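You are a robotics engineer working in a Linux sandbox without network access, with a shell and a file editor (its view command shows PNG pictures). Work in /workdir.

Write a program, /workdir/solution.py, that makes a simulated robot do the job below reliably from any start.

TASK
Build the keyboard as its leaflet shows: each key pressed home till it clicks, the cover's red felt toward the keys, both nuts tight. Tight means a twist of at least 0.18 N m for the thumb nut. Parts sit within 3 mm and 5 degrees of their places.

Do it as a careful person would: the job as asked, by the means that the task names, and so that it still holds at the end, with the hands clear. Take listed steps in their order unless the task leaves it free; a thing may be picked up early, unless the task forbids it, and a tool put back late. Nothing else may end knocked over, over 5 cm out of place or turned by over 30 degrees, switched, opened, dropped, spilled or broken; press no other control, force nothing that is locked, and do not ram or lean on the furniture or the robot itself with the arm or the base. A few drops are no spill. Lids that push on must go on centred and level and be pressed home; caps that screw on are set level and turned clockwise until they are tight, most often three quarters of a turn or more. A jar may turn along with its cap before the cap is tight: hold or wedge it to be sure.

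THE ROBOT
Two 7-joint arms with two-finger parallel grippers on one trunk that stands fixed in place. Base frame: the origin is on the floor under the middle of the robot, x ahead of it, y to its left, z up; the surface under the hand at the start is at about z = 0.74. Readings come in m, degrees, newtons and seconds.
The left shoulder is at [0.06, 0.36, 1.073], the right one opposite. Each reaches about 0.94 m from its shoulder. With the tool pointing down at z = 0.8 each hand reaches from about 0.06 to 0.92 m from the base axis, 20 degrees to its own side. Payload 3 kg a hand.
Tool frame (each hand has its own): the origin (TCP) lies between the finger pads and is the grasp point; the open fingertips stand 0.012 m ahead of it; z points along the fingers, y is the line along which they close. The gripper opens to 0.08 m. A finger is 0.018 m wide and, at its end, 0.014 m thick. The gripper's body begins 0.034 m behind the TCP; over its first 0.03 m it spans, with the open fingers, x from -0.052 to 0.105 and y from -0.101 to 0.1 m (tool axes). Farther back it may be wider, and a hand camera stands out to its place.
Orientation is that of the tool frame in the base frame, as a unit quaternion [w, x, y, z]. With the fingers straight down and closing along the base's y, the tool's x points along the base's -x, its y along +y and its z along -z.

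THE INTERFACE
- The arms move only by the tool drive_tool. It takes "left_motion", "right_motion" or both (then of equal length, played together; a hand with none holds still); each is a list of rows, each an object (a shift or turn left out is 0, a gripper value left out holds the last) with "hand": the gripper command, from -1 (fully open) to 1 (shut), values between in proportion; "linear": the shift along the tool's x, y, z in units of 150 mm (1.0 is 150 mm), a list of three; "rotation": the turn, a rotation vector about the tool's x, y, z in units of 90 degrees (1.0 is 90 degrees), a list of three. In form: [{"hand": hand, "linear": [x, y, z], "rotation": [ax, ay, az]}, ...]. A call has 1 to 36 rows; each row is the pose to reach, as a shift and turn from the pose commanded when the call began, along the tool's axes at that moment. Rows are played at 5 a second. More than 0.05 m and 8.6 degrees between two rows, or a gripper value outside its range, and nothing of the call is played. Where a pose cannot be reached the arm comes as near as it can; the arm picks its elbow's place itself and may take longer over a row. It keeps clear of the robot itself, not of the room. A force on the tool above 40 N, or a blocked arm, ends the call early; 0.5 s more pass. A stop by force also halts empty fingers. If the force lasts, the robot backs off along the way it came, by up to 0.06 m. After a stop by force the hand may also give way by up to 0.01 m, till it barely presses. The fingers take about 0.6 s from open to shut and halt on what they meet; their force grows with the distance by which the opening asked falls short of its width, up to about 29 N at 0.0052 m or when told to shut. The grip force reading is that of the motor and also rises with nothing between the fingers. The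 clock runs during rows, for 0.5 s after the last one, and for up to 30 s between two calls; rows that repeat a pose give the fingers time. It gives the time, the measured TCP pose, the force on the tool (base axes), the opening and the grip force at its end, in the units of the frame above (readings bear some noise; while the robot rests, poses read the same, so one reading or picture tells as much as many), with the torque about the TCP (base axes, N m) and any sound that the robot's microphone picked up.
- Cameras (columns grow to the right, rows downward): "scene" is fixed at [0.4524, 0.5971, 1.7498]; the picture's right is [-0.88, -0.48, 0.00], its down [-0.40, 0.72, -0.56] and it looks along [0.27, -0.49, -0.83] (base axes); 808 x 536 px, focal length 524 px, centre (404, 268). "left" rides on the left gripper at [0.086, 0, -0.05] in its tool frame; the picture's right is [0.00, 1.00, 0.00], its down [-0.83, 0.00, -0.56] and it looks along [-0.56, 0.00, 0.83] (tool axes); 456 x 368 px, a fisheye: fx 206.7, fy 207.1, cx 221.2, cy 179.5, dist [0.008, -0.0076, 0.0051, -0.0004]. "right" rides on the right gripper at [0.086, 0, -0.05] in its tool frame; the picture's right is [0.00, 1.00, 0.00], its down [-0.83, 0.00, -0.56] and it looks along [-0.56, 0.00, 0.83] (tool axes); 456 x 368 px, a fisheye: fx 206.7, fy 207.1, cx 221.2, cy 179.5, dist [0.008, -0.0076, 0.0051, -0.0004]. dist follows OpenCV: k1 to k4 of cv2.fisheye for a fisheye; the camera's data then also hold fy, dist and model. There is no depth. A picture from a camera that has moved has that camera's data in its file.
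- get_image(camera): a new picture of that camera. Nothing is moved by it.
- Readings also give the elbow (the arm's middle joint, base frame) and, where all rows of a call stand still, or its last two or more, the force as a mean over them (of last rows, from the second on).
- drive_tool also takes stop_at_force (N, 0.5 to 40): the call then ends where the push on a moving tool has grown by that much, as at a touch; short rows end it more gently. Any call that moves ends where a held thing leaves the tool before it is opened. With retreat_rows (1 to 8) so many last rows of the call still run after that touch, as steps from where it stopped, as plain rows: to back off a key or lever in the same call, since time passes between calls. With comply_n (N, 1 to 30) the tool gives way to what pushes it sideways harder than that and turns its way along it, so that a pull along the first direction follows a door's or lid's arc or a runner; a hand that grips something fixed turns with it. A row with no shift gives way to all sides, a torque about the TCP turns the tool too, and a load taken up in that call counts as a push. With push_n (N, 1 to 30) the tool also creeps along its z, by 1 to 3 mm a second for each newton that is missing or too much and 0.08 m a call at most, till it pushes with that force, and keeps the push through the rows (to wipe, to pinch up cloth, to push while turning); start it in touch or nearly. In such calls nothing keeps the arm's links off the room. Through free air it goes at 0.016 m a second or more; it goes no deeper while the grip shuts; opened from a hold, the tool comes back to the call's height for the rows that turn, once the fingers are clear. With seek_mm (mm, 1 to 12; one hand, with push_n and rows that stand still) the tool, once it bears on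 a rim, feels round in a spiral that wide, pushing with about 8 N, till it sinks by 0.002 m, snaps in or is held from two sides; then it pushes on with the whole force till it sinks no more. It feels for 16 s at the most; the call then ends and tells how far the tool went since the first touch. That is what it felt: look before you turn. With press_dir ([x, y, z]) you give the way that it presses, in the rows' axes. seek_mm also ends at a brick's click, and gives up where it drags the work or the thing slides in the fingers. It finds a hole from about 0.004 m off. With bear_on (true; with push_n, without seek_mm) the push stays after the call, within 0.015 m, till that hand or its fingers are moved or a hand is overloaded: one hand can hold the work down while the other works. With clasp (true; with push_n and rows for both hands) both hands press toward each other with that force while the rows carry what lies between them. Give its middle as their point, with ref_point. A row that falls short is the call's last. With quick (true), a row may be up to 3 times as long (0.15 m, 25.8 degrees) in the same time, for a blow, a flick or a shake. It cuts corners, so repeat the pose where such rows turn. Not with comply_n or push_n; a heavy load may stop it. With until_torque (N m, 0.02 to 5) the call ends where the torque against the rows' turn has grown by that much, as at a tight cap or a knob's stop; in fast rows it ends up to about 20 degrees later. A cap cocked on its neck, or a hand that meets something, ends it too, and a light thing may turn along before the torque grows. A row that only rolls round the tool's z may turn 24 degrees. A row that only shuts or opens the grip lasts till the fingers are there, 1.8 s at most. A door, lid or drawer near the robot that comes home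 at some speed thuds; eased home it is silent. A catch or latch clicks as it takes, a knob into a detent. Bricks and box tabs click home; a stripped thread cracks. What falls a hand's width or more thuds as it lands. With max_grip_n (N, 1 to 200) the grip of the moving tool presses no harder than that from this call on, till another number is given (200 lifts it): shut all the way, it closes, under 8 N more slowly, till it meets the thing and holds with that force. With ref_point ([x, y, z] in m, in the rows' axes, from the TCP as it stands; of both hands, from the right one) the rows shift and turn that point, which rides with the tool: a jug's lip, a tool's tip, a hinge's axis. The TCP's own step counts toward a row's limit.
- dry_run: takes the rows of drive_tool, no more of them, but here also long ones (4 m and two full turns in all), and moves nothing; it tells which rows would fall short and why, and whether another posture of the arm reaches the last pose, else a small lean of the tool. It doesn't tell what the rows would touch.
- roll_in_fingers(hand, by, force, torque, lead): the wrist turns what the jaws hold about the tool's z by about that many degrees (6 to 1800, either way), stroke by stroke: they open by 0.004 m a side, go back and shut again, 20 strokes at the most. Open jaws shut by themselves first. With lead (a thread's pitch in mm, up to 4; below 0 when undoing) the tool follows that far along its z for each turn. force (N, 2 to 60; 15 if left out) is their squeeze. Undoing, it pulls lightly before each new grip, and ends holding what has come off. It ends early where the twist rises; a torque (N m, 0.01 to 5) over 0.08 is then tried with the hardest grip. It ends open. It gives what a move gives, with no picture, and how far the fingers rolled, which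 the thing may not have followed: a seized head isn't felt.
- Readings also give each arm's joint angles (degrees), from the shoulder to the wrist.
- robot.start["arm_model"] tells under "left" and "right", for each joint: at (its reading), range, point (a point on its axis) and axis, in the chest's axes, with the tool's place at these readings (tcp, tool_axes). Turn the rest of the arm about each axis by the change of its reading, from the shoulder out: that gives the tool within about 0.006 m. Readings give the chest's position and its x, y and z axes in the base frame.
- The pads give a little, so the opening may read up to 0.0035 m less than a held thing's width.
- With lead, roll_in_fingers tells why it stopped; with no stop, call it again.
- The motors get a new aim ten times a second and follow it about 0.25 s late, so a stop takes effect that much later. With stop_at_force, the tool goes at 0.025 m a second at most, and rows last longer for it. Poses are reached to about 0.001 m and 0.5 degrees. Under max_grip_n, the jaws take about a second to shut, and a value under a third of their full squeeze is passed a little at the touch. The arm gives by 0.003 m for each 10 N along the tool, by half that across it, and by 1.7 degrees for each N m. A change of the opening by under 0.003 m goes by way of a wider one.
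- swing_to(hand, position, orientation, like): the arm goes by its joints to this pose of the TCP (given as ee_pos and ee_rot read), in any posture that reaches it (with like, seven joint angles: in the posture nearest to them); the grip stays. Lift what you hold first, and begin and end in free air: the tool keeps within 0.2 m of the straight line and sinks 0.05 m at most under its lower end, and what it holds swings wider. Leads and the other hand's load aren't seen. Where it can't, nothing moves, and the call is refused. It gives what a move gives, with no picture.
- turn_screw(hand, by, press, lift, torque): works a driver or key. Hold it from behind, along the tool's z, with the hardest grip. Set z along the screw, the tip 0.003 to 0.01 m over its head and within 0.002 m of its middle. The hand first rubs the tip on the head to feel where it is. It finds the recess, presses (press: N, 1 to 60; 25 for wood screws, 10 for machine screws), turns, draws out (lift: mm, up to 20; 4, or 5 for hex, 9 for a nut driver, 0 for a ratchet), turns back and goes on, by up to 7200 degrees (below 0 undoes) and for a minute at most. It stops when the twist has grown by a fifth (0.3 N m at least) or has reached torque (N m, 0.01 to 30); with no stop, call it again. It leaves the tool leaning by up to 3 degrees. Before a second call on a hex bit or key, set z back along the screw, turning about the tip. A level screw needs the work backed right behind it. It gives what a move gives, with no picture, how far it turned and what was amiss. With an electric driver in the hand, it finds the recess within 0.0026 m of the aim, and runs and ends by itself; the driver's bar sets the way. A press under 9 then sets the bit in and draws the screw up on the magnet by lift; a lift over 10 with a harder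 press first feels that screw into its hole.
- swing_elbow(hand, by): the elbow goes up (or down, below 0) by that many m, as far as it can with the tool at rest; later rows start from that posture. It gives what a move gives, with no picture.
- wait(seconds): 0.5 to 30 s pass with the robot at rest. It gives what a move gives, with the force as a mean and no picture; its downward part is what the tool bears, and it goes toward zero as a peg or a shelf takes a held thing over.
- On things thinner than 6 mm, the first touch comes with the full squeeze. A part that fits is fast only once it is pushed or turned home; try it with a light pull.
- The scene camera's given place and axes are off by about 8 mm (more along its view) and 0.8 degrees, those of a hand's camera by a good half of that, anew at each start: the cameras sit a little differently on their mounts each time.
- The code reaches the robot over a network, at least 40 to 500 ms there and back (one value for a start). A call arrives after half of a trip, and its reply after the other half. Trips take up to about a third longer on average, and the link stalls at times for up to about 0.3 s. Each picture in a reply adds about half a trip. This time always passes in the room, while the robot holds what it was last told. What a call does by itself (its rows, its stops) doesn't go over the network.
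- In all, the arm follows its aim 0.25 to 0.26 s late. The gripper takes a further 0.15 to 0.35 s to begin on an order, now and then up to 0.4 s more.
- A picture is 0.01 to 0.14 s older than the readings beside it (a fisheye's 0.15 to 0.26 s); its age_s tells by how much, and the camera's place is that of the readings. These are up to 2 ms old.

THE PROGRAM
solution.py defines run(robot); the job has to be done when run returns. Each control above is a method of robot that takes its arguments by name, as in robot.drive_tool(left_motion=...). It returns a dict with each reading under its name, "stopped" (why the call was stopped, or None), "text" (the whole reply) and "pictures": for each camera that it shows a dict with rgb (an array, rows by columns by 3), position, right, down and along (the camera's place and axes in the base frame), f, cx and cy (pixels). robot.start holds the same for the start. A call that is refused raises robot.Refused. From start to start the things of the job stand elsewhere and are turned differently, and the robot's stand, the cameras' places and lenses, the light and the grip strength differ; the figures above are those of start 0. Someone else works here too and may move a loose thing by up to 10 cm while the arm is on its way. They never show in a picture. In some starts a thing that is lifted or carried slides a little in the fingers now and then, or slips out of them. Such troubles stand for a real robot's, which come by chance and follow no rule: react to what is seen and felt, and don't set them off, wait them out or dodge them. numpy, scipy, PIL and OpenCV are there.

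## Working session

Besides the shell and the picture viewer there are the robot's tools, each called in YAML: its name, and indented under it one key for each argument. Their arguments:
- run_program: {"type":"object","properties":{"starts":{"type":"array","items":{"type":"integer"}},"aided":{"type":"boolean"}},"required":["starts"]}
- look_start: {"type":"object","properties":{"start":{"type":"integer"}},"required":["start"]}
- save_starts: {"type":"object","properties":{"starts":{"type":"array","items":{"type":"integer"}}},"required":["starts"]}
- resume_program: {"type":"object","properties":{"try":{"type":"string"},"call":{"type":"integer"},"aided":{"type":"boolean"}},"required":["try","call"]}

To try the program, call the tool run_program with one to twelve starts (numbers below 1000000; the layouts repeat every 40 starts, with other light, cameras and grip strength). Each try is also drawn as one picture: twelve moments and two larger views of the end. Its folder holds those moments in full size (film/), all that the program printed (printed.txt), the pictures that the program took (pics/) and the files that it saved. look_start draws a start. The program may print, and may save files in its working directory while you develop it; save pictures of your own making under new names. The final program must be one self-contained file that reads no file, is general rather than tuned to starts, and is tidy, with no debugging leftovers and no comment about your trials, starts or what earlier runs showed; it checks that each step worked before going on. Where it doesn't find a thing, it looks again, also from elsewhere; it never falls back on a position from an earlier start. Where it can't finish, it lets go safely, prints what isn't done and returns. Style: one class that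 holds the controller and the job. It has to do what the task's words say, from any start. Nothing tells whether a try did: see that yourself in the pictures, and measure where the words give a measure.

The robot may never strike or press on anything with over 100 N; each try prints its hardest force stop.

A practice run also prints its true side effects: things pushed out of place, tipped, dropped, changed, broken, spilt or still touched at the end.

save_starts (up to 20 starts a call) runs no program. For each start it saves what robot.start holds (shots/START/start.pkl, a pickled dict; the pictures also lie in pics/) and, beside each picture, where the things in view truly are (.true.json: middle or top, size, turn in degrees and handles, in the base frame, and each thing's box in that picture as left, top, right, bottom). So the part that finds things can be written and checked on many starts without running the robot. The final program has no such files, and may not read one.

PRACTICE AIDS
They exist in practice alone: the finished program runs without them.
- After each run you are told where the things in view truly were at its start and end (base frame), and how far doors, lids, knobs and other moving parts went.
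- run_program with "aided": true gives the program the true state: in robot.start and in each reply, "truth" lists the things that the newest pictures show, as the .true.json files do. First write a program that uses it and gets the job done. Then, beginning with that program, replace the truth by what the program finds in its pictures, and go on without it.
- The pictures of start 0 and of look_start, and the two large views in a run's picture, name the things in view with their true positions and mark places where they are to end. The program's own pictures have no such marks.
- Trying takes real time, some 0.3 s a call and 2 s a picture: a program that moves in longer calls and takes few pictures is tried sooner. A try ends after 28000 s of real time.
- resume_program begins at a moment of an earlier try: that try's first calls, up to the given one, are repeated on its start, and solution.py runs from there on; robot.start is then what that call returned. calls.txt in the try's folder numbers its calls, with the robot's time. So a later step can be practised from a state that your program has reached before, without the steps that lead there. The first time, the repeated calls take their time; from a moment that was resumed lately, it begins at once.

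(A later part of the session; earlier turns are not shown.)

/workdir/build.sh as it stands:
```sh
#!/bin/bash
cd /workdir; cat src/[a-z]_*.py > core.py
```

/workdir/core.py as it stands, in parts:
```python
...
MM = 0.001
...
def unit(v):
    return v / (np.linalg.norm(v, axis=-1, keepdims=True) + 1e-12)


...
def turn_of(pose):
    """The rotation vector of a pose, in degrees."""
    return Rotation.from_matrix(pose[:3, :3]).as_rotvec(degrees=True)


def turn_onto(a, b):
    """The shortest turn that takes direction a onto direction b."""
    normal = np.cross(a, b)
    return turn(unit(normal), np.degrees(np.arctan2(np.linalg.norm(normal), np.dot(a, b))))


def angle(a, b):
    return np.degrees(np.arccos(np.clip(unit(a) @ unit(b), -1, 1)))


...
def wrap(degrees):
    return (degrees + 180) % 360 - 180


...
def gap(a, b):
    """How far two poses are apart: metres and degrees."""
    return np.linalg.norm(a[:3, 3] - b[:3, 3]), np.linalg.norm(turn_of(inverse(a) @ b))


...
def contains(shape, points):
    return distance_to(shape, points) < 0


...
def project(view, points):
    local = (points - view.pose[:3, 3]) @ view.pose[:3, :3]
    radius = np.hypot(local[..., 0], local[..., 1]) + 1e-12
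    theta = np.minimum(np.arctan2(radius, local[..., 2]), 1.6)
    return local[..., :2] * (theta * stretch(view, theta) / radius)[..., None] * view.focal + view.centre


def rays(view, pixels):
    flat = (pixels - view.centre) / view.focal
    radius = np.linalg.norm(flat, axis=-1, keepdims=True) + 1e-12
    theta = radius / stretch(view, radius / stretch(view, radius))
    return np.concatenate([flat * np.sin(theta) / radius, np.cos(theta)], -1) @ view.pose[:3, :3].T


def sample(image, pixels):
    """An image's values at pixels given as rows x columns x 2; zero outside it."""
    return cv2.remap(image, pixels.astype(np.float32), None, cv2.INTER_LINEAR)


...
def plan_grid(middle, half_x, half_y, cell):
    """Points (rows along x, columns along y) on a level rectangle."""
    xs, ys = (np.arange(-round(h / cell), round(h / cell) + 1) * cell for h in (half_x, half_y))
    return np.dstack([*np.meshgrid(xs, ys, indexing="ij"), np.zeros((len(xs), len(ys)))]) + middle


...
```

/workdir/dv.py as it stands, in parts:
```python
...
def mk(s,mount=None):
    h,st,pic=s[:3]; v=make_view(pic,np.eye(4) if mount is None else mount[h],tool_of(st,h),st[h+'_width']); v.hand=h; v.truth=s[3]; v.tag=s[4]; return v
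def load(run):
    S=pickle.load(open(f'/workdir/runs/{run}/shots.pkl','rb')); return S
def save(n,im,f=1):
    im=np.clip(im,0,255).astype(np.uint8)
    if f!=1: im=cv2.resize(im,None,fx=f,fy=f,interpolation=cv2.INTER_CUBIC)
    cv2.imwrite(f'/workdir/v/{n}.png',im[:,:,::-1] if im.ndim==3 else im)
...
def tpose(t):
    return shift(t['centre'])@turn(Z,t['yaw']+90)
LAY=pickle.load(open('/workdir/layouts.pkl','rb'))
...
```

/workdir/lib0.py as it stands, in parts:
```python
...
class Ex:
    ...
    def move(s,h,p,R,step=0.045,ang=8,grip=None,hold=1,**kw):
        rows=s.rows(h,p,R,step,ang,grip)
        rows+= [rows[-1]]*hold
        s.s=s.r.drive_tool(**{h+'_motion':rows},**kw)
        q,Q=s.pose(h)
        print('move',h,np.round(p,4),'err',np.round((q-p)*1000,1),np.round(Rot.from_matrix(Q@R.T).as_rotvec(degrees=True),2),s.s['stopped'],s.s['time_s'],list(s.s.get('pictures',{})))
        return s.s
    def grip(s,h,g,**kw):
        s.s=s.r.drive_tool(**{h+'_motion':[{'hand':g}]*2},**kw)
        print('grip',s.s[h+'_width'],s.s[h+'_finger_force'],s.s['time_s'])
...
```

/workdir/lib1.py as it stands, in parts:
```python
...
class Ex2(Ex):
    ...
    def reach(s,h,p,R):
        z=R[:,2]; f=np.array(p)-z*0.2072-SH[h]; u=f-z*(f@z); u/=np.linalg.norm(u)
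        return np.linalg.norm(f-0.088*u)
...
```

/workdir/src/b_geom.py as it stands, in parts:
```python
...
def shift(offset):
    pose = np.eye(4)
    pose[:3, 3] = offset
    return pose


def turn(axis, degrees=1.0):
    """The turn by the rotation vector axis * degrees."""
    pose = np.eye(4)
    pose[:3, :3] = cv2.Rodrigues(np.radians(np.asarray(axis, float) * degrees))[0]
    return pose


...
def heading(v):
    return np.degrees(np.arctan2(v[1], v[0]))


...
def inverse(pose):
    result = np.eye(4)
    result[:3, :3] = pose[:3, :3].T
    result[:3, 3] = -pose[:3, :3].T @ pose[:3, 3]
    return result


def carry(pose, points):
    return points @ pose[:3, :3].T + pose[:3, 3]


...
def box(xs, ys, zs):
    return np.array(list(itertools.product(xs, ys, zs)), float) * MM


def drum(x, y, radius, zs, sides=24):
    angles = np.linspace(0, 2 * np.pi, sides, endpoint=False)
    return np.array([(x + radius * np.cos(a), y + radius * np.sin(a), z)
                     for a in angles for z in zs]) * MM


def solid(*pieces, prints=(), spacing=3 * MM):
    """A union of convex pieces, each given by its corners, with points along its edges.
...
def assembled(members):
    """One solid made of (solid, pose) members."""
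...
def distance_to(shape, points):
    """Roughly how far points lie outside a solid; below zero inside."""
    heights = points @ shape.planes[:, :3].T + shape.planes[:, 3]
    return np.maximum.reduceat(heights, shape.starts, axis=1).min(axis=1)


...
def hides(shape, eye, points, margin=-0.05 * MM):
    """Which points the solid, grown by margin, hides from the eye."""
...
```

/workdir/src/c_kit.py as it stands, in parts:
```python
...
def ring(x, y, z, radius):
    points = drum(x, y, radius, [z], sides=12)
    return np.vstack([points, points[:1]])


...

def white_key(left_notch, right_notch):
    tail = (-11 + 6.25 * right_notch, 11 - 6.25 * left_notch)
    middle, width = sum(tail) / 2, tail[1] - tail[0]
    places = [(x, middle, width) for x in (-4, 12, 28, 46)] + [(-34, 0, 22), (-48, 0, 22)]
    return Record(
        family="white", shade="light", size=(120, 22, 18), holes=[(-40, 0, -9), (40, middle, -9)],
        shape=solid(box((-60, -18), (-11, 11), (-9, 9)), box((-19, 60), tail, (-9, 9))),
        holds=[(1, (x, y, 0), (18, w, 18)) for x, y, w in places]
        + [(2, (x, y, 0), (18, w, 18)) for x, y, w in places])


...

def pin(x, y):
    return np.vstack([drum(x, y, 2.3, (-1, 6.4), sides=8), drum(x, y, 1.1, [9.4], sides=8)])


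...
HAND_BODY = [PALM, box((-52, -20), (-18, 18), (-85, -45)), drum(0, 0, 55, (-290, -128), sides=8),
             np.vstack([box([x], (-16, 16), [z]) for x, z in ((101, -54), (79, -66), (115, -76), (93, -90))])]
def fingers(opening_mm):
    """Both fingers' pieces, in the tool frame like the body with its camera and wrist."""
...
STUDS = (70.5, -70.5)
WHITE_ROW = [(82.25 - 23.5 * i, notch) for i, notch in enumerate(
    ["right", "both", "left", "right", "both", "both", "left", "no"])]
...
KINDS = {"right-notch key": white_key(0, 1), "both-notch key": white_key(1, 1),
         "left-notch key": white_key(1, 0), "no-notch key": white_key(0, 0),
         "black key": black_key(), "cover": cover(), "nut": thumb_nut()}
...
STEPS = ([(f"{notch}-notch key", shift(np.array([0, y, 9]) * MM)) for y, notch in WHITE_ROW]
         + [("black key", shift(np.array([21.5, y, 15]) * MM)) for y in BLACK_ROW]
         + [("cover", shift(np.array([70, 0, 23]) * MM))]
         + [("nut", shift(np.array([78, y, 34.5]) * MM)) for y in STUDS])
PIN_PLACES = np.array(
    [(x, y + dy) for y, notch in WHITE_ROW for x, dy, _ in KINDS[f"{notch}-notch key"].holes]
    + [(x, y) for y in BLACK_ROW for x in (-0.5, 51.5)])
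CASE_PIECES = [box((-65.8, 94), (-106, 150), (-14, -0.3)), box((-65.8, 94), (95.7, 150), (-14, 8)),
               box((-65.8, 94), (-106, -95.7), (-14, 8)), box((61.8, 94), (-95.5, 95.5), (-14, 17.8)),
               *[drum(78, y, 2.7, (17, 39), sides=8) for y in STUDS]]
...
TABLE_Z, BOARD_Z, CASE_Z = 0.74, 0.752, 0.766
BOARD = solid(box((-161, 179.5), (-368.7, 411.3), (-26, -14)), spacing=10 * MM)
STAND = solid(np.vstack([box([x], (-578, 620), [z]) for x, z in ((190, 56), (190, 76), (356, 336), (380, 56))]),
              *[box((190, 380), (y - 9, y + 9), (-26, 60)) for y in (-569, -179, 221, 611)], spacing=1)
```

View /workdir/v/a.png

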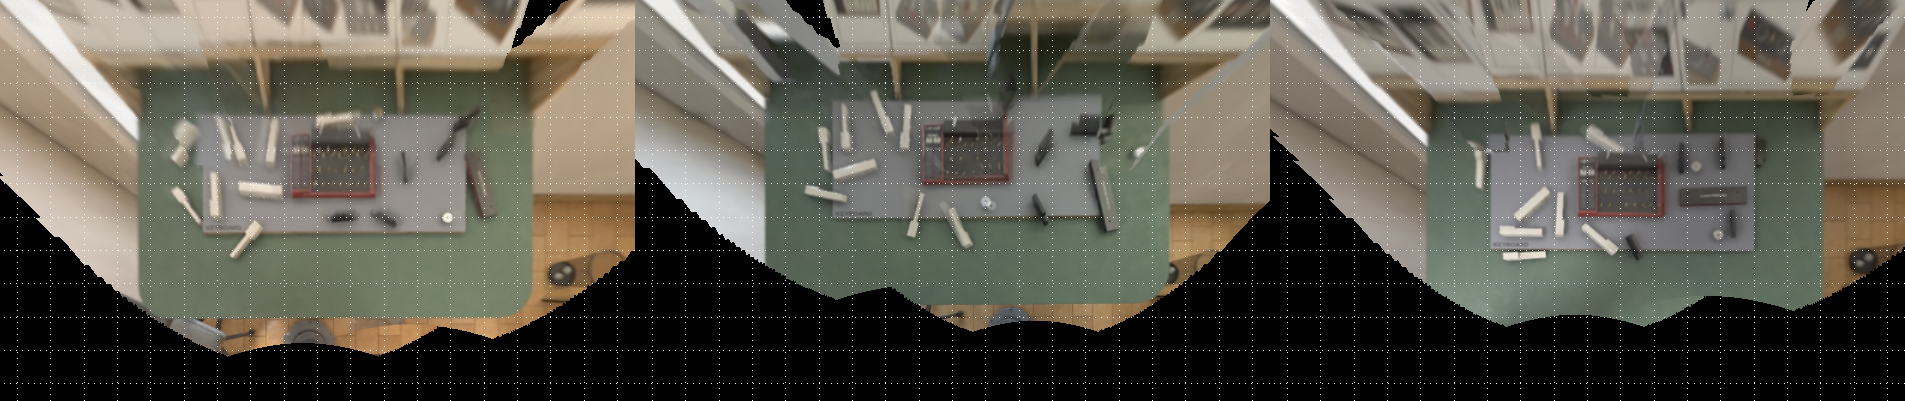

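```bash
cd /workdir && cat >> src/b_geom.py <<'E'


def top_of(shape, points):
    """The height of a solid's top over each point's x and y; zero beside it."""
    slope = shape.planes[:, 2]
    levels = -(points[:, :2] @ shape.planes[:, :2].T + shape.planes[:, 3]) / np.where(abs(slope) < 1e-6, 1e-6, slope)
    tops = np.minimum.reduceat(np.where(slope > -1e-6, levels, 9), shape.starts, axis=1)
    bottoms = np.maximum.reduceat(np.where(slope > -1e-6, -9, levels), shape.starts, axis=1)
    return np.where(tops > bottoms, np.maximum(tops, 0), 0).max(axis=1)
E
python - <<'E'
p='src/c_kit.py'; s=open(p).read()
a=s.index("def white_key"); b=s.index("def pin(")
s=s[:a]+'''def part_kind(family, shade, shape, holes, holds):
    """A kind of part. holes are places and normals; holds are the places where it can be
    gripped, each with the axis along which the fingers close and the part's width there."""
    low, high = shape.corners.min(axis=0), shape.corners.max(axis=0)
    grid = np.array(list(itertools.product(*np.linspace(low, high, 24).T)))
    return Record(family=family, shade=shade, shape=shape, size=high - low,
                  middle=grid[distance_to(shape, grid) < 1e-6].mean(axis=0),
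                  holes=[(np.array(place) * MM, normal) for place, normal in holes],
                  holds=[(axis, np.array(place) * MM, width * MM) for axis, place, width in holds])


def white_key(left_notch, right_notch):
    tail = (-11 + 6.25 * right_notch, 11 - 6.25 * left_notch)
    middle, width = sum(tail) / 2, tail[1] - tail[0]
    places = [(x, middle, width) for x in (-4, 12, 28, 46)] + [(-32, 0, 22), (-48, 0, 22)]
    return part_kind(
        "white", "light", solid(box((-60, -18), (-11, 11), (-9, 9)), box((-19, 60), tail, (-9, 9))),
        holes=[((-40, 0, -9), -Z), ((40, middle, -9), -Z)],
        holds=[(axis, (x, y, 0), w if axis is Y else 18) for axis in (Y, Z) for x, y, w in places])


def black_key():
    raised = np.vstack([box((-38.3, 22.7), (-5.9, 5.9), [2.6]), box((-32, 22.7), (-4.8, 4.8), [14.7])])
    return part_kind(
        "black", "dark", solid(box((-38.3, 38.5), (-5.9, 5.9), (-15, 2.7)), raised), holes=[],
        holds=[(axis, (x, 0, 0), width) for axis, width in ((Y, 11), (Z, 30)) for x in (-4, -20, 10)]
        + [(X, (0, 0, -6), 77)])


def cover():
    return part_kind(
        "cover", "dark", solid(box((-24, 24), (-95.5, 95.5), (-5, 5)), prints=[ring(8, y, 5, 3) for y in STUDS]),
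        holes=[((8, y, 5), Z) for y in STUDS],
        holds=[(X, (0, y, 0), 48) for y in (23.5, 0, -25, 50, -50, 75, -75)])


def thumb_nut():
    shape = solid(drum(0, 0, 13, (-1.5, 6.5)), drum(0, 0, 6.5, (-6.5, -1.4), sides=16),
                  prints=[ring(0, 0, 6.5, 2.7)])
    return part_kind("nut", "light", shape, holes=[], holds=[(Y, (0, 0, 2.5), 26)])


'''+s[b:]
s=s.replace("[(x, y + dy) for y, notch in WHITE_ROW for x, dy, _ in KINDS[f\"{notch}-notch key\"].holes]","[(0, y) + place[:2] / MM for y, notch in WHITE_ROW for place, _ in KINDS[f\"{notch}-notch key\"].holes]")
s+='''TABLE_TOP = ((-0.40, 0.26), (-0.555, 0.595))
CASE_BULK = solid(*CASE_PIECES, spacing=1)
'''
open(p,'w').write(s)
E
cat > src/f_find.py <<'E'


# ---------------------------------------------------------------- finding the loose parts

def ramp(values, low, high):
    return np.clip((values - low) / (high - low), 0, 1)


def plain_colour(colours, mask):
    """The colour that a plain surface has all over a picture, whatever lies on it."""
    plain = np.median(colours[mask], axis=0) + 0 * colours
    for blur, tolerance in ((40, 0.2), (20, 0.12), (9, 0.08)):
        weight = (mask * np.exp(-(abs(colours - plain).max(axis=2) / tolerance) ** 4)).astype(np.float32)
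        total = cv2.GaussianBlur((colours - plain) * weight[..., None], (0, 0), blur)
        plain = plain + total / (cv2.GaussianBlur(weight, (0, 0), blur)[..., None] + 0.03)
    return plain


def weigh_evidence(view, case, built):
    """Adds to a view the maps of where it shows something light or dark on the board or the table."""
    colours = np.log(view.rgb[::2, ::2] + 6)
    local = inverse(case) @ view.pose
    eye, directions = local[:3, 3], rays(view, view.pixels.reshape(-1, 2)) @ case[:3, :3]
    top, foot = (eye + directions * (case[2, 3] - height + eye[2]) / np.maximum(-directions[:, 2:], 0.05)
                 for height in (BOARD_Z, TABLE_Z))
    usable = (directions[:, 2] < -0.25) & ~hides(STAND, eye, foot, 3 * MM) & ~hides(built, eye, top, 2.5 * MM)
    for axis, (low, high) in enumerate(TABLE_TOP):
        usable &= (foot[:, axis] > low) & (foot[:, axis] < high)
    usable = usable.reshape(view.free.shape) & (view.free > 0.5)
    board = usable & (distance_to(BOARD, top - 5 * MM * Z) < -1.5 * MM).reshape(usable.shape)
    table = usable & ~hides(BOARD, eye, foot, 2 * MM).reshape(usable.shape)
    view.known = (board | table).astype(np.float32)
    light, dark = np.zeros((2, *usable.shape), np.float32)
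    if board.sum() > 200:
        lighter = (colours - plain_colour(colours, board)).mean(axis=2)
        light += board * ramp(lighter, 0.06, 0.22)
        dark += board * ramp(lighter, -0.15, -0.4)
    if table.sum() > 200:
        change = colours - plain_colour(colours, table)
        paler, lighter = change @ np.array([0.5, -1, 0.5], np.float32), change.mean(axis=2)
        other = np.maximum(ramp(paler, 0.04, 0.11), ramp(abs(lighter + 0.1), 0.5, 0.7))
        light += table * other * ramp(lighter, 0.1, 0.35)
        dark += table * other * ramp(lighter, 0.45, 0.25)
    view.evidence = {"light": light, "dark": dark}


def settle(kind, pose, ground):
    """The pose in which a part comes to rest when let down onto the ground (a height function)."""
    tilts = np.array(list(itertools.product(np.linspace(-1, 1, 13), repeat=2)))
    for span in (0.25, 0.12, 0.03, 0.006):
        middle, points = carry(pose, kind.middle), carry(pose, kind.shape.points)
        lifts = (ground(points) - points[:, 2] - span * tilts @ (points - middle)[:, :2].T).max(axis=1)
        best = np.argmin(lifts + span * MM * np.linalg.norm(tilts, axis=1))
        tip = turn(np.degrees(span * np.cross([*tilts[best], 0], Z)))
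        pose = shift(middle + lifts[best] * Z) @ tip @ shift(-middle) @ pose
    return pose


def likely_places(views, family, grid, heights, taken):
    """How much each cell of a grid looks like the middle of a part, and the part's likely heading."""
    length, inner, outer, shade = {"white": (116, 12, 30, "light"), "black": (72, 10, 38, "dark"),
                                   "cover": (186, 42, 58, "dark"), "nut": (17, 14, 32, "light")}[family]
    seen = heights[shade] * ~taken
    x, y, _ = (plan_grid(np.zeros(3), *[(length / 2 + 16) * MM] * 2, 2 * MM) / MM).transpose(2, 0, 1)
    scores = []
    for yaw in np.radians(np.arange(0, 180, 6)):
        along, across = abs(x * np.cos(yaw) + y * np.sin(yaw)), abs(y * np.cos(yaw) - x * np.sin(yaw))
        inside = (along < length / 2) & (across < inner / 2)
        around = (along < length / 2 + 14) & (across < outer / 2 + 8) & ((along > length / 2 + 6) | (across > outer / 2))
        scores.append(cv2.filter2D(seen, -1, (inside / inside.sum() - 0.6 * around / around.sum()).astype(np.float32)))
    return np.max(scores, axis=0), 6 * np.argmax(scores, axis=0)


def evidence_from_above(views, points):
    """What the views together say about points just over the ground; near views count most."""
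    totals, weights = {"light": 0, "dark": 0}, 1e-9
    for view in views:
        pixels = project(view, points) / 2
        offsets = view.pose[:3, 3] - points
        weight = (offsets[..., 2] / np.sum(offsets ** 2, axis=-1)) ** 4
        weights = weights + weight * sample(view.known, pixels)
        totals = {shade: total + weight * sample(view.evidence[shade], pixels) for shade, total in totals.items()}
    return {shade: (total / (weights + 1)).astype(np.float32) for shade, total in totals.items()}
E
./build.sh; cat >> dv.py <<'E'
def ground_of(C):
    B=assembled([(BOARD,C)])
    return lambda p: np.maximum(top_of(B,p.reshape(-1,3)),TABLE_Z).reshape(p.shape[:-1])
E
cat > t20.py <<'E'
from dv import *
cal=pickle.load(open('cal.pkl','rb')); ims=[]; im2=[]
for n in (2,4,13,18,28,35):
    S,T=load(f'005_start{n}'); C,M=cal[n]; t=time.time()
    V=[mk(s,M) for s in S if s[4]=='survey']; t1=time.time()
    for v in V: weigh_evidence(v,C,CASE_BULK)
    t2=time.time()
    g=carry(C,plan_grid(np.array([-.07,.02,0]),.33,.58,.002)); g[...,2]=ground_of(C)(g)+.007
    E=evidence_from_above(V,g); print(t1-t,t2-t1,time.time()-t2)
    ims.append(255*np.dstack([E['light'],E['dark']*.7,E['dark']])[::-1,::-1])
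    v=V[n%8]; im2.append(np.hstack([255*(v.rgb[::2,::2]/255)**.7,255*np.dstack([v.evidence['light'],v.evidence['dark']*.7+.15*v.known,v.evidence['dark']])]))
a=grid(ims,3); b=grid(im2,3); b=cv2.resize(b,(a.shape[1],int(b.shape[0]*a.shape[1]/b.shape[1])))
save('a',np.vstack([a,b]))
E
python t20.py
```

```text
0.7812838554382324 2.168339252471924 0.3477301597595215
0.661555290222168 1.9106786251068115 0.3564164638519287
0.6675102710723877 1.9208042621612549 0.349231481552124
0.8526790142059326 2.085169792175293 0.33744335174560547
0.6699514389038086 1.9075007438659668 0.3279588222503662
0.6766986846923828 1.8305859565734863 0.32173657417297363
```

View /workdir/v/a.png

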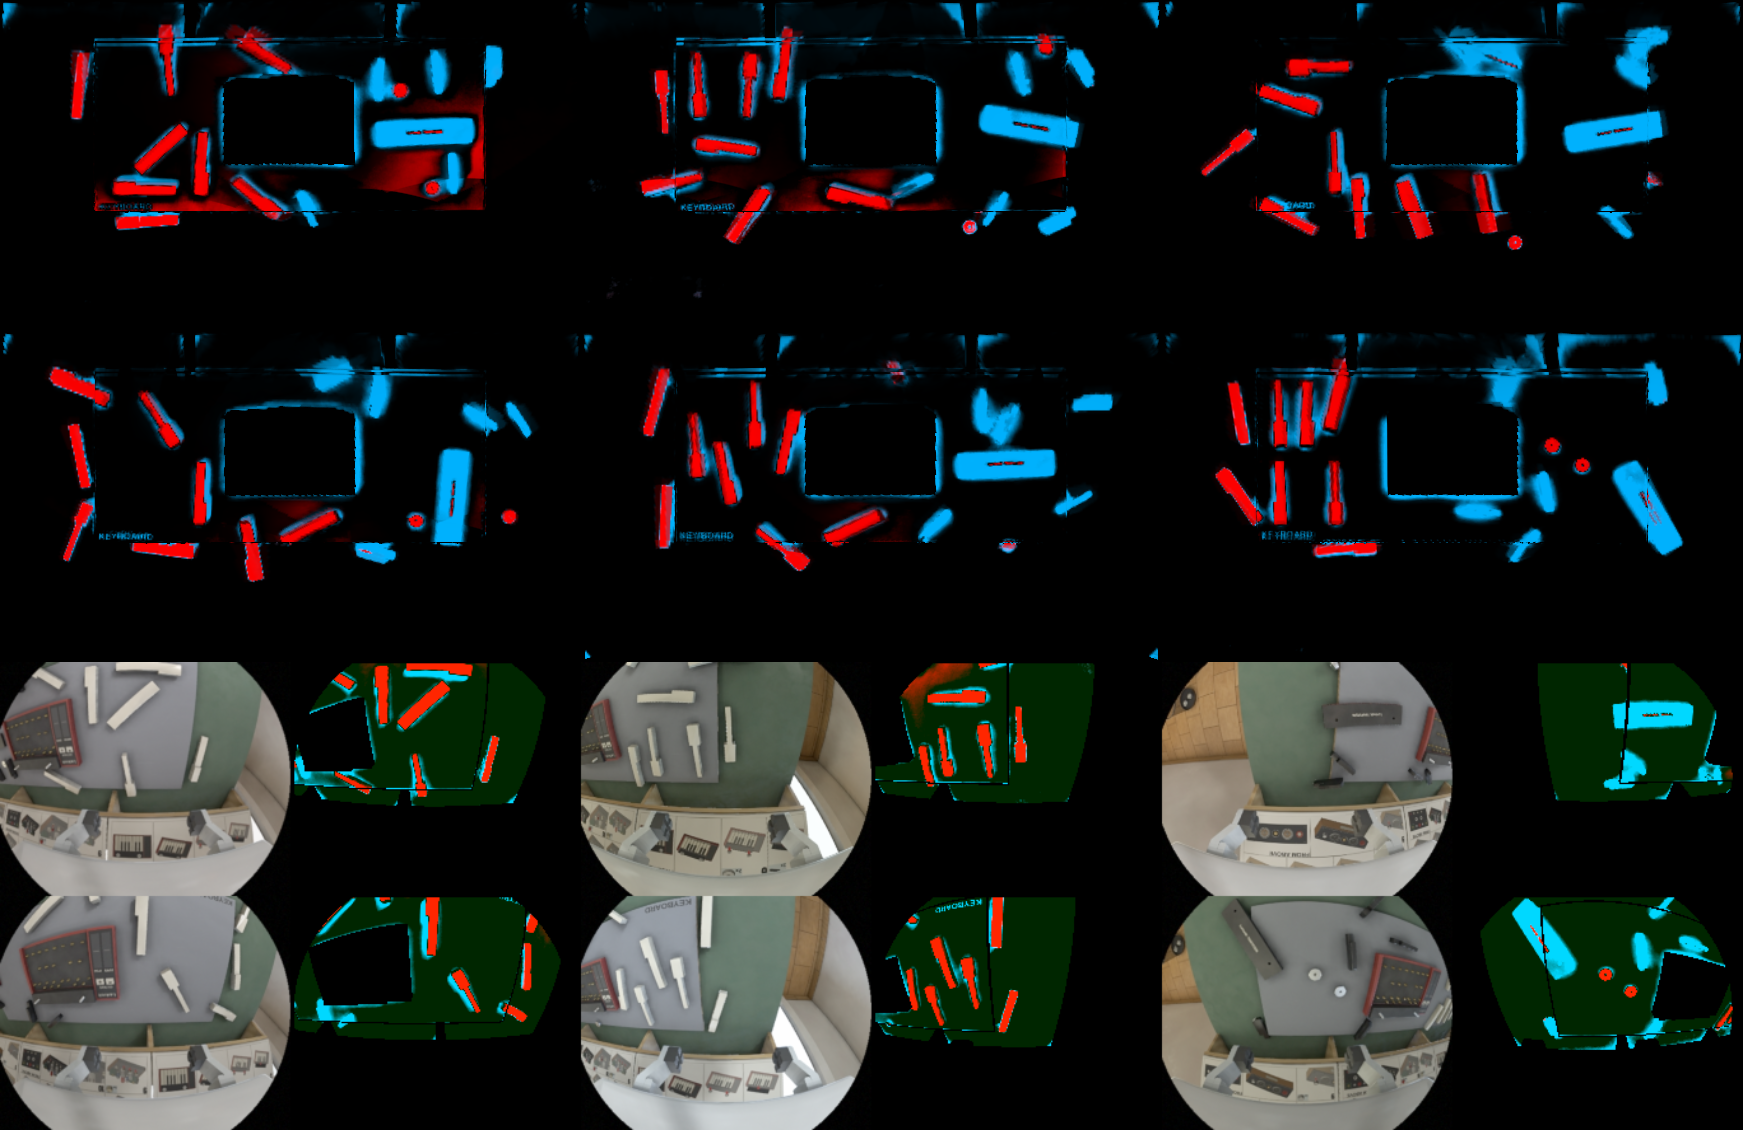

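```bash
cd /workdir && python - <<'E'
p='src/c_kit.py'; s=open(p).read()
a=s.index("def part_kind"); b=s.index("def pin(")
s=s[:a]+'''def part_kind(family, shade, shape, holds, holes=()):
    """A kind of part. holes are places and normals. A hold is the axis along which the fingers
    close, the sides that they may come from, and the middle and size of the block they grip."""
    low, high = shape.corners.min(axis=0), shape.corners.max(axis=0)
    grid = np.array(list(itertools.product(*np.linspace(low, high, 24).T)))
    return Record(family=family, shade=shade, shape=shape, size=high - low,
                  middle=grid[distance_to(shape, grid) < 1e-6].mean(axis=0),
                  holes=[(np.array(place) * MM, normal) for place, normal in holes],
                  holds=[(axis, sides, np.array(place) * MM, np.array(size) * MM)
                         for axis, sides, place, size in holds])


def white_key(left_notch, right_notch):
    tail = (-11 + 6.25 * right_notch, 11 - 6.25 * left_notch)
    middle, width = sum(tail) / 2, tail[1] - tail[0]
    places = [(x, middle, width) for x in (-4, 14, 32, 48)] + [(-32, 0, 22), (-49, 0, 22)]
    return part_kind(
        "white", "light", solid(box((-60, -18), (-11, 11), (-9, 9)), box((-19, 60), tail, (-9, 9))),
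        holds=[(axis, (side, -side), (x, y, 0), (0, w, 18))
               for axis, side in ((Y, Z), (Z, Y)) for x, y, w in places],
        holes=[((-40, 0, -9), -Z), ((40, middle, -9), -Z)])


def black_key():
    raised = np.vstack([box((-38.3, 22.7), (-5.9, 5.9), [2.6]), box((-32, 22.7), (-4.8, 4.8), [14.7])])
    return part_kind(
        "black", "dark", solid(box((-38.3, 38.5), (-5.9, 5.9), (-15, 2.7)), raised),
        holds=[(axis, (side, -side), (x, 0, 0), (0, 11, 30))
               for axis, side in ((Y, Z), (Z, Y)) for x in (-4, -21, 12)]
        + [(X, (Y, -Y, Z, -Z), (0, 0, -6), (77, 12, 18))])


def cover():
    return part_kind(
        "cover", "dark", solid(box((-24, 24), (-95.5, 95.5), (-5, 5)), prints=[ring(8, y, 5, 3) for y in STUDS]),
        holds=[(X, (Z,), (0, y, 0), (48, 0, 10)) for y in (23.5, 0, -25, 50, -50, 78, -78)],
        holes=[((8, y, 5), Z) for y in STUDS])


def thumb_nut():
    shape = solid(drum(0, 0, 13, (-1.5, 6.5)), drum(0, 0, 6.5, (-6.5, -1.4), sides=16),
                  prints=[ring(0, 0, 6.5, 2.7)])
    return part_kind("nut", "light", shape, holds=[(Y, (Z, -Z, X, -X), (0, 0, 2.5), (0, 26, 8))])


'''+s[b:]
s=s.replace("CASE_BULK = solid(*CASE_PIECES, spacing=1)","CASE_BULK = solid(*CASE_PIECES, box((-43, 55), (-88, 88), (-1, 9.5)), spacing=1)")
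open(p,'w').write(s)
E
cat > src/g_reach.py <<'E'


# ---------------------------------------------------------------- where a hand can go

SIDE = {"left": 1, "right": -1}
SHOULDERS = {hand: np.array([0.06, 0.36 * side, 1.073]) for hand, side in SIDE.items()}
POINTING_DOWN = turn(Y, 180)
OPEN = 80 * MM
CHART_CORNER, CHART_CELLS = np.array([0.15, -0.85]), (1050, 1700)
BODY_POINTS = np.vstack([solid(*HAND_BODY, spacing=12 * MM).points, *HAND_BODY,
                         box([1], range(-96, 97, 12), [-35])])
FINGER_POINTS = np.vstack([solid(*fingers(0)[2:], spacing=5 * MM).points, *fingers(0)[2:],
                           box((-4, 4), (5, 9), [12.4])])


def arm_strain(hand, tools):
    """How awkward tool poses (n x 4 x 4) are for an arm: 0 at ease, infinite out of reach."""
    along = tools[:, :3, 2]
    flange = tools[:, :3, 3] - 0.2072 * along - SHOULDERS[hand]
    wrist = flange - 0.088 * unit(flange - along * np.sum(flange * along, axis=1, keepdims=True))
    span = np.linalg.norm(wrist, axis=1)
    outward = unit(wrist * [1, 1, 0])
    forearm = np.arcsin(wrist[:, 2] / span) - np.arccos(np.clip((span ** 2 + 0.0476) / (0.7856 * span), -1, 1))
    bend = np.degrees(forearm - np.arctan2(along[:, 2], np.sum(along * outward, axis=1))) - 12
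    bend = wrap(bend)
    roll = abs(wrap(wrist_roll(hand, tools)))
    strain = (ramp(span, 0.68, 0.715) + ramp(bend, 20, -10) + ramp(roll, 100, 150)
              + ramp(-SIDE[hand] * tools[:, 1, 3], 0, 0.25))
    return np.where((span < 0.716) & (span > 0.25) & (bend > -12) & (roll < 150), strain, np.inf)


def upright_yaw(tools):
    """The heading of tools once their lean is taken out; 0 with the camera toward the robot."""
    x, z = tools[..., :3, 0], tools[..., :3, 2]
    level = x[..., :2] + z[..., :2] * x[..., 2:] / (1 - z[..., 2:])
    return np.degrees(np.arctan2(-level[..., 1], -level[..., 0]))


def wrist_roll(hand, tools):
    """The last joint's angle from the middle of its range, as a turn about the vertical."""
    offset = tools[..., :3, 3] - 0.2 * tools[..., :3, 2] - SHOULDERS[hand]
    return wrap(upright_yaw(tools) - np.degrees(np.arctan2(offset[..., 1], offset[..., 0])) + 45 * SIDE[hand])


def between(hand, start, end, shares):
    """Tool poses on the way from one to another, turning the way that the wrist allows."""
    leans = [turn_of(turn_onto(-Z, pose[:3, 2])) for pose in (start, end)]
    first, sweep = upright_yaw(start), wrap(upright_yaw(end) - upright_yaw(start))
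    sweep += 360 * round((wrist_roll(hand, end) - wrist_roll(hand, start) - sweep) / 360)
    return np.array([shift(start[:3, 3] + s * (end[:3, 3] - start[:3, 3])) @ turn(leans[0] + s * (leans[1] - leans[0]))
                     @ turn(Z, first + s * sweep) @ POINTING_DOWN for s in shares])


def draw_heights(heights, members):
    """A copy of a height chart with (solid, pose) members added."""
    heights = heights.copy()
    for member in members:
        placed = assembled([member])
        low, high = (np.clip((end(placed.corners[:, :2], axis=0) - CHART_CORNER) / MM + more, 0, CHART_CELLS).astype(int)
                     for end, more in ((np.min, 0), (np.max, 2)))
        patch = heights[low[0]:high[0], low[1]:high[1]]
        cells = np.dstack(np.mgrid[low[0]:high[0], low[1]:high[1]]).reshape(-1, 2) * MM + CHART_CORNER
        patch[:] = np.maximum(patch, top_of(placed, cells).reshape(patch.shape))
    return heights


def height_at(heights, points):
    cells = np.clip(((points[..., :2] - CHART_CORNER) / MM + 0.5).astype(int), 0, np.array(CHART_CELLS) - 1)
    return heights[cells[..., 0], cells[..., 1]]


def make_chart(heights, case):
    """What the hand must keep off: heights, also widened for its fingers and for its body."""
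    near, wide = (cv2.dilate(heights, cv2.getStructuringElement(cv2.MORPH_ELLIPSE, (n, n))) for n in (3, 13))
    return Record(heights=heights, near=near, wide=wide, case=case)


def stand_distance(case, points):
    """How far points are from the ledge and the leaflets that lean back over it."""
    x = (points - case[:3, 3]) @ case[:3, 0] - LEDGE_X
    z = points[..., 2] - case[2, 3]
    return np.maximum(np.maximum(-x, LEDGE_Z[0] - z), (z - LEDGE_Z[1]) * 0.54 - x * 0.84)


def place_points(tools, points):
    return points @ tools[:, :3, :3].transpose(0, 2, 1) + tools[:, None, :3, 3]


def room(chart, tools, opening, load=None):
    """How far the hand, and the points of its load, stay above or off everything at tool poses."""
    finger = place_points(tools, FINGER_POINTS * [1, 0, 1])
    aside = (FINGER_POINTS[:, 1] + np.reshape(opening, (-1, 1)) / 2)[..., None] * tools[:, None, :3, 1]
    groups = [(finger + aside, chart.near, 0), (finger - aside, chart.near, 0),
              (place_points(tools, BODY_POINTS), chart.wide, 2.5 * MM)]
    if load is not None:
        groups.append((place_points(tools, load), chart.near, 0))
    return np.min([np.minimum(points[..., 2] - height_at(heights, points), stand_distance(chart.case, points))
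                   .min(axis=1, initial=1) - margin for points, heights, margin in groups], axis=0)


def way_points(hand, start, end, cell=12 * MM):
    distance, degrees = gap(start, end)
    count = 2 + int(max(distance / cell, degrees / 6, abs(wrist_roll(hand, end) - wrist_roll(hand, start)) / 6))
    return between(hand, start, end, np.linspace(0, 1, count))


def find_route(chart, hand, start, end, opening, load=None):
    """Corners of a free way between two tool poses, or None."""
    ends = np.array([start, end])
    needed = np.clip(room(chart, ends, opening, load).min() - 2 * MM, -5 * MM, 8 * MM)

    def raised(pose, height, back):
        local = carry(inverse(chart.case), pose[:3, 3])
        return shift(max(height - pose[2, 3], 0) * Z - np.clip(local[0], 0, back) * chart.case[:3, 0]) @ pose

    for height, back in ((0, 0), (0.84, 0), (0.84, 0.05), (0.88, 0.05), (0.82, 0.12), (0.92, 0.12), (1.0, 0.2)):
        corners = [start, raised(start, height, back), raised(end, height, back), end]
        legs = [way_points(hand, a, b) for a, b in zip(corners, corners[1:])]
        middle = legs[1][2:-2] if height == 0 else legs[1]
        if (room(chart, np.concatenate(legs), opening, load).min() >= needed
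                and room(chart, middle, opening, load).min(initial=1) >= 10 * MM):
            return [b for a, b in zip(corners, corners[1:]) if a is not b and not np.allclose(a, b)] or [end]
    return None


def view_poses(point, distance, yaws, leans):
    """Tool poses whose camera has a point in the upper middle of its picture."""
    eye, look = np.array([86, 0, -50]) * MM, unit(np.array([-0.4, 0, 0.9]))
    return np.array([shift(point) @ turn(lean) @ turn(Z, yaw) @ POINTING_DOWN @ shift(-eye - distance * look)
                     for lean in leans for yaw in yaws])
E
cat > src/h_plan.py <<'E'


# ---------------------------------------------------------------- grips and what to do with them

PITCHES = (0, 8, -8, 16, -16, 25, -25, 32, -32, 45, -45, 52, -52, 60, -60)
SHALLOW, DEEP = 5.5 * MM, 10 * MM
LEAST_ROOM = 1.2 * MM
RESTS = {"white": [np.eye(4), turn(Y, -90)], "black": [np.eye(4), turn(X, 90)],
         "cover": [np.eye(4)], "nut": [np.eye(4), turn(Y, 90)]}


@functools.cache
def grips_of(name):
    """All grips of a kind of part: the tool's pose in the part's axes, and how good each is."""
    kind, found = KINDS[name], []
    pad = box(np.linspace(-9, 9, 13), [0], np.linspace(-7, 12.4, 14))
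    depths = {"white": (SHALLOW, DEEP), "black": (SHALLOW, DEEP), "cover": (8 * MM,), "nut": (6.5 * MM, 9.5 * MM)}
    for axis, sides, place, size in kind.holds:
        width = size @ axis
        closed = np.vstack([(FINGER_POINTS + Y * (width / 2 + MM)) * [1, s, 1] for s in (1, -1)] + [BODY_POINTS])
        for side, flip, pitch, depth in itertools.product(sides, (1, -1), PITCHES, depths[kind.family]):
            pose = np.eye(4)
            pose[:3, :3] = np.array([np.cross(flip * axis, -side), flip * axis, -side]).T
            pose = pose @ turn(Y, pitch)
            offsets = carry(pose, pad)
            level = offsets @ side - (offsets @ side).min()
            touch = offsets[level <= depth].mean(axis=0)
            pose[:3, 3] = place - touch + side * (abs(size @ side) / 2 - depth + level[level <= depth].mean())
            if not contains(kind.shape, carry(pose, closed)).any():
                lever = np.linalg.norm((place - kind.middle) * (1 - axis) * (1 - abs(side)))
                cost = lever / (25 * MM) + abs(pitch) / 40 + (depth < 7 * MM) * (0.3 + abs(pitch) / 25) + 2 * (width > 0.07)
                final = side @ Z > 0.9 and abs(pitch) <= 25 and width < 0.07 and lever < 26 * MM
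                found.append((pose, width, cost, place, final))
    return Record(**dict(zip(("pose", "width", "cost", "place", "final"), map(np.array, zip(*found)))))


def alike_poses(name, pose):
    """The poses in which a part would look and fit the same."""
    if name == "nut":
        level = pose @ turn(Z, heading(pose[2, :2]))
        return [level @ turn(Z, spin) for spin in range(0, 180, 15)]
    return [pose, pose @ turn(Z, 180)] if name == "no-notch key" else [pose]


def way_out(chart, hand, tool, opening):
    """The shift that takes the hand well clear of where it grips, or None."""
    for slant in (0, 0.35, 0.8):
        offset = unit(Z - slant * chart.case[:3, 0]) * 55 * MM
        tools = np.array([shift(offset * share) @ tool for share in (0.1, 0.2, 0.35, 0.5, 0.75, 1)])
        if room(chart, tools, opening).min() > LEAST_ROOM and arm_strain(hand, tools).max() < np.inf:
            return offset
    return None


def pick_options(scene, name, pose, twists=(0,)):
    """The ways to grip a part where it lies, cheapest first.

    With a twist, the fingers come down askew and turn the part into line as they shut.
    """
    kind, grips, options = KINDS[name], grips_of(name), []
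    chart = make_chart(draw_heights(scene.chart.heights, [(kind.shape, pose)]), scene.chart.case)
    for alike, twist in itertools.product(alike_poses(name, pose), twists):
        tools = alike @ grips.pose
        index = np.flatnonzero((abs(tools[:, 2, 1]) < 0.62) & (tools[:, 2, 2] < -0.45))
        tools, pivots = tools[index], carry(alike, grips.place[index])
        slope = np.arcsin(tools[:, 2, 1])
        excess = np.clip(slope, -0.17, 0.17) - slope
        change = np.tile(np.eye(4), (len(index), 1, 1))
        change[:, :3, :3] = turn(Z, twist)[:3, :3] @ Rotation.from_rotvec(
            unit(np.cross(tools[:, :3, 1], Z)) * excess[:, None]).as_matrix()
        change[:, :3, 3] = pivots - np.einsum("nij,nj->ni", change[:, :3, :3], pivots)
        tools = change @ tools
        strains = {hand: arm_strain(hand, tools) for hand in SIDE}
        waiting = np.minimum(*strains.values()) < np.inf
        for spare, penalty in ((80 * MM, 3),) if twist else ((16 * MM, 0), (10 * MM, 0.3), (5.5 * MM, 1)):
            chosen = np.flatnonzero(waiting)
            openings = np.minimum(grips.width[index[chosen]] + spare, OPEN)
            free = room(chart, tools[chosen], openings) > LEAST_ROOM
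            if twist:
                free &= room(chart, tools[chosen], openings - 5 * MM) > LEAST_ROOM
            waiting[chosen[free]] = False
            for i, opening in zip(chosen[free], openings[free]):
                if twist and not sweeps_freely(scene.chart, kind, alike, pivots[i], twist):
                    continue
                cost = grips.cost[index[i]] + penalty + abs(twist) / 30 + 4 * abs(excess[i]) + 1 + tools[i, 2, 2]
                options += [Record(hand=hand, index=index[i], tool=tools[i], opening=opening, chart=chart, part=alike,
                                   twist=twist, cost=cost + strain[i]) for hand, strain in strains.items()
                            if strain[i] < np.inf]
    return sorted(options, key=lambda option: option.cost)


def sweeps_freely(chart, kind, pose, pivot, twist):
    swings = np.array([shift(pivot) @ turn(Z, twist * share) @ shift(-pivot) @ pose for share in (0.25, 0.5, 0.75, 1)])
    points = place_points(swings, kind.shape.points)
    return (points[..., 2] - height_at(chart.heights, points)).min() > -4 * MM


def seat_options(scene, name, seat, grips, widths):
    """For each hand, the cost of seating a part with each grip, and the turn of a round part."""
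    spins = range(0, 360, 15) if name == "nut" else [0]
    lift = {"nut": 5, "cover": 1}.get(name, 7.5) * MM
    costs = {hand: [] for hand in SIDE}
    for spin in spins:
        tools = shift(lift * Z) @ seat @ turn(Z, spin) @ grips
        free = np.minimum(*(room(scene.chart, tools, widths + spare) for spare in (0, 8 * MM))) > LEAST_ROOM
        for hand in SIDE:
            strain = np.maximum(arm_strain(hand, tools), arm_strain(hand, shift(35 * MM * Z) @ tools))
            costs[hand].append(np.where(free, strain, np.inf))
    return {hand: (np.min(cost, axis=0), np.array(spins)[np.argmin(cost, axis=0)]) for hand, cost in costs.items()}


def free_spots(scene, near, radius):
    """Level, empty places to set a part down, the handiest first."""
    chart = scene.chart
    spots = carry(chart.case, plan_grid(np.array([-0.14, 0.02, 0]), 0.18, 0.45, 20 * MM).reshape(-1, 3))
    around = np.vstack([drum(0, 0, radius / MM * share, [0], sides=40) for share in np.linspace(0.1, 1, 8)])
    heights = height_at(chart.wide, spots[:, None] + around)
    spots[:, 2] = height_at(chart.heights, spots)
    level = (heights.max(axis=1) < spots[:, 2] + MM) & (heights.min(axis=1) > spots[:, 2] - MM) & (spots[:, 2] < BOARD_Z + MM)
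    spots = spots[level]
    costs = (np.linalg.norm(spots - near, axis=1) / 0.3
             + np.min([abs(np.linalg.norm((spots - s)[:, :2], axis=1) - 0.57) for s in SHOULDERS.values()], axis=0) / 0.08)
    chosen = []
    for spot in spots[np.argsort(costs)]:
        if len(chosen) < 6 and all(np.linalg.norm(spot - other) > 0.08 for other in chosen):
            chosen.append(spot)
    return chosen


def set_down_options(scene, name, rest, hand, grips, widths, near):
    """Poses in which a part can be set down on one of its faces, each with every grip's cost."""
    kind = KINDS[name]
    lying = shift(-carry(rest, kind.shape.corners)[:, 2].min() * Z) @ rest
    radius = np.linalg.norm(carry(rest, kind.shape.corners)[:, :2], axis=1).max()
    poses = np.array([shift(spot) @ turn(Z, yaw) @ lying for spot in free_spots(scene, near, max(radius + 4 * MM, 0.04))
                      for yaw in range(0, 360, 30)]).reshape(-1, 4, 4)
    tools = (poses[:, None] @ grips).reshape(-1, 4, 4)
    costs = np.where(tools[:, 2, 2] < -0.45, arm_strain(hand, tools), np.inf)
    chosen = np.flatnonzero(costs < np.inf)
    costs[chosen[room(scene.chart, tools[chosen], np.tile(widths, len(poses))[chosen] + 10 * MM) < LEAST_ROOM]] = np.inf
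    distances = np.linalg.norm(poses[:, :3, 3] - near, axis=1)
    return poses, (costs + 1 + tools[:, 2, 2]).reshape(len(poses), len(grips)) + distances[:, None] / 0.3


def moves_toward(scene, name, pose, seat, rests, twists=(0,)):
    """Yields moves that bring a part nearer to its seat, the best first.

    A move is a pick with a goal: the seat itself, or a place from where the part can go on,
    resting in one of the ways that come earlier in rests.
    """
    grips, options = grips_of(name), pick_options(scene, name, pose, twists)
    final = [option for option in options if grips.final[option.index]]
    if final and seat is not None:
        index = sorted({option.index for option in final})
        seating = seat_options(scene, name, seat, grips.pose[index], grips.width[index])
        costs = [option.cost + seating[option.hand][0][index.index(option.index)] for option in final]
        for i in np.argsort(costs)[:8]:
            if costs[i] < np.inf:
                yield Record(**{**vars(final[i]), "cost": costs[i]}, goal=None, carries=1)
    for count, rest in enumerate(rests):
        candidates = []
        for hand in SIDE:
            usable = {option.index: option for option in options[::-1] if option.hand == hand
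                      and (rest @ grips.pose[option.index])[2, 2] < -0.45 and abs((rest @ grips.pose[option.index])[2, 1]) < 0.2}
            usable = sorted(usable.values(), key=lambda option: option.cost)[:24]
            if usable:
                index = [option.index for option in usable]
                poses, costs = set_down_options(scene, name, rest, hand, grips.pose[index], grips.width[index], pose[:3, 3])
                costs = costs + [option.cost for option in usable]
                candidates += [(row.min(), goal, usable[row.argmin()]) for goal, row in zip(poses, costs) if row.min() < np.inf]
        found = []
        for cost, goal, option in sorted(candidates, key=lambda candidate: candidate[0])[:12]:
            onward = Record(cost=0, carries=0) if seat is None else next(
                moves_toward(scene, name, goal, seat, rests[:count]), None)
            if onward:
                found.append(Record(**{**vars(option), "cost": cost + onward.cost}, goal=goal, carries=onward.carries + 1))
            if len(found) == (3 if scene.thorough else 1):
                break
        yield from sorted(found, key=lambda move: move.cost)
E
python - <<'E'
p='/workdir/src/c_kit.py'; s=open(p).read()
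a=s.index("STAND = "); b=s.index("TABLE_TOP")
s=s[:a]+'''LEDGE_X, LEDGE_Z = 189 * MM, (55 * MM, 77 * MM)
BRACKETS = [box((189, 380), (y - 9, y + 9), (-26, 60)) for y in (-569, -179, 221, 611)]
STAND = solid(np.vstack([box([x], (-578, 620), [z]) for x, z in ((189, 55), (189, 77), (355, 336), (380, 55))]),
              *BRACKETS, spacing=1)
FURNITURE = solid(box((-161, 179.5), (-368.7, 411.3), (-26, -14)), *BRACKETS, spacing=1)
'''+s[b:]
open(p,'w').write(s)
E
./build.sh; cat > t21.py <<'E'
from dv import *
def truth_parts(n):
    c,T=LAY[n]; C=shift([*(c-[.0142,.0213]),CASE_Z]); G=ground_of(C); out=[]; rng=np.random.default_rng(n)
    for t in T:
        name={'white piano key':'left-notch key','black piano key':'black key','hinge cover':'cover','thumb nut':'nut'}.get(t['name'])
        if not name: continue
        k=KINDS[name]; P=tpose(t)
        if t['tilt']>150: P=P@turn(X,180)
        elif t['tilt']>50: P=P@turn(X,90)
        best=None
        for m in (0,-3,3):
            B=assembled([(solid(box((-161-m,179.5+m),(-368.7-m,411.3+m),(-26,-14)),spacing=1),C)])
            Q=settle(k,P,lambda p:np.maximum(top_of(B,p),TABLE_Z)); e=abs(Q[2,3]-t['centre'][2])*1000+abs(angle(Q[:3,2],Z)-t['tilt'])*.3
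            if best is None or e<best[0]-.3: best=(e,Q)
        out.append(Record(name=name,pose=best[1],err=best[0],t=t))
    return C,out
def study(n):
    C,parts=truth_parts(n); base=draw_heights(np.full(CHART_CELLS,TABLE_Z,np.float32),[(FURNITURE,C),(CASE_BULK,C)]); out=[]
    for p in parts:
        fam=KINDS[p.name].family; si={'white':2,'black':10,'cover':13,'nut':14}[fam]
        H=draw_heights(base,[(KINDS[q.name].shape,q.pose) for q in parts if q is not p]+[(KINDS[k].shape,C@s) for k,s in STEPS[:si]])
        sc=Record(chart=make_chart(H,C),thorough=False); t=time.time(); tag=''
        ok=lambda m: way_out(m.chart,m.hand,m.tool,m.opening) is not None
        m=next(filter(ok,moves_toward(sc,p.name,p.pose,C@STEPS[si][1],RESTS[fam])),None)
        if m is None: m=next(filter(ok,moves_toward(sc,p.name,p.pose,C@STEPS[si][1],RESTS[fam],(25,-25,45,45*-1,60,-60))),None); tag='t'
        loc=inverse(C)@p.pose
        if m is None: out.append(f'\n    NONE {fam} xy {np.round(loc[:2,3]*1000)} z {p.pose[2,3]:.3f} yaw {heading(loc[:3,0]):.0f} tilt {p.t["tilt"]} err {p.err:.1f} {time.time()-t:.0f}s\n   ')
        elif m.carries>1 or tag: out.append(f'{fam[0]}{m.carries}{tag}')
    print(n,' '.join(out),flush=True)
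if __name__=='__main__':
    for n in map(int,sys.argv[1:]): study(n)
E
time python t21.py 0 2 4
```

```text
0 
    NONE white xy [145.  17.] z 0.761 yaw -80 tilt 0 err 0.0 0s
    b1t 
    NONE nut xy [ 170. -117.] z 0.758 yaw 35 tilt 0 err 0.5 1s
   
2 w3 w2 w3t w2t 
    NONE black xy [ 127. -389.] z 0.746 yaw -1 tilt 90 err 0.1 0s
   
4 
    NONE black xy [-186. -354.] z 0.746 yaw 115 tilt 90 err 0.1 2s
    
    NONE black xy [ 123. -405.] z 0.746 yaw 31 tilt 90 err 0.1 1s
    
    NONE nut xy [-195. -176.] z 0.746 yaw 132 tilt 180 err 0.5 1s
    n2
real	0m21.069s
user	0m20.445s
sys	0m1.904s
```

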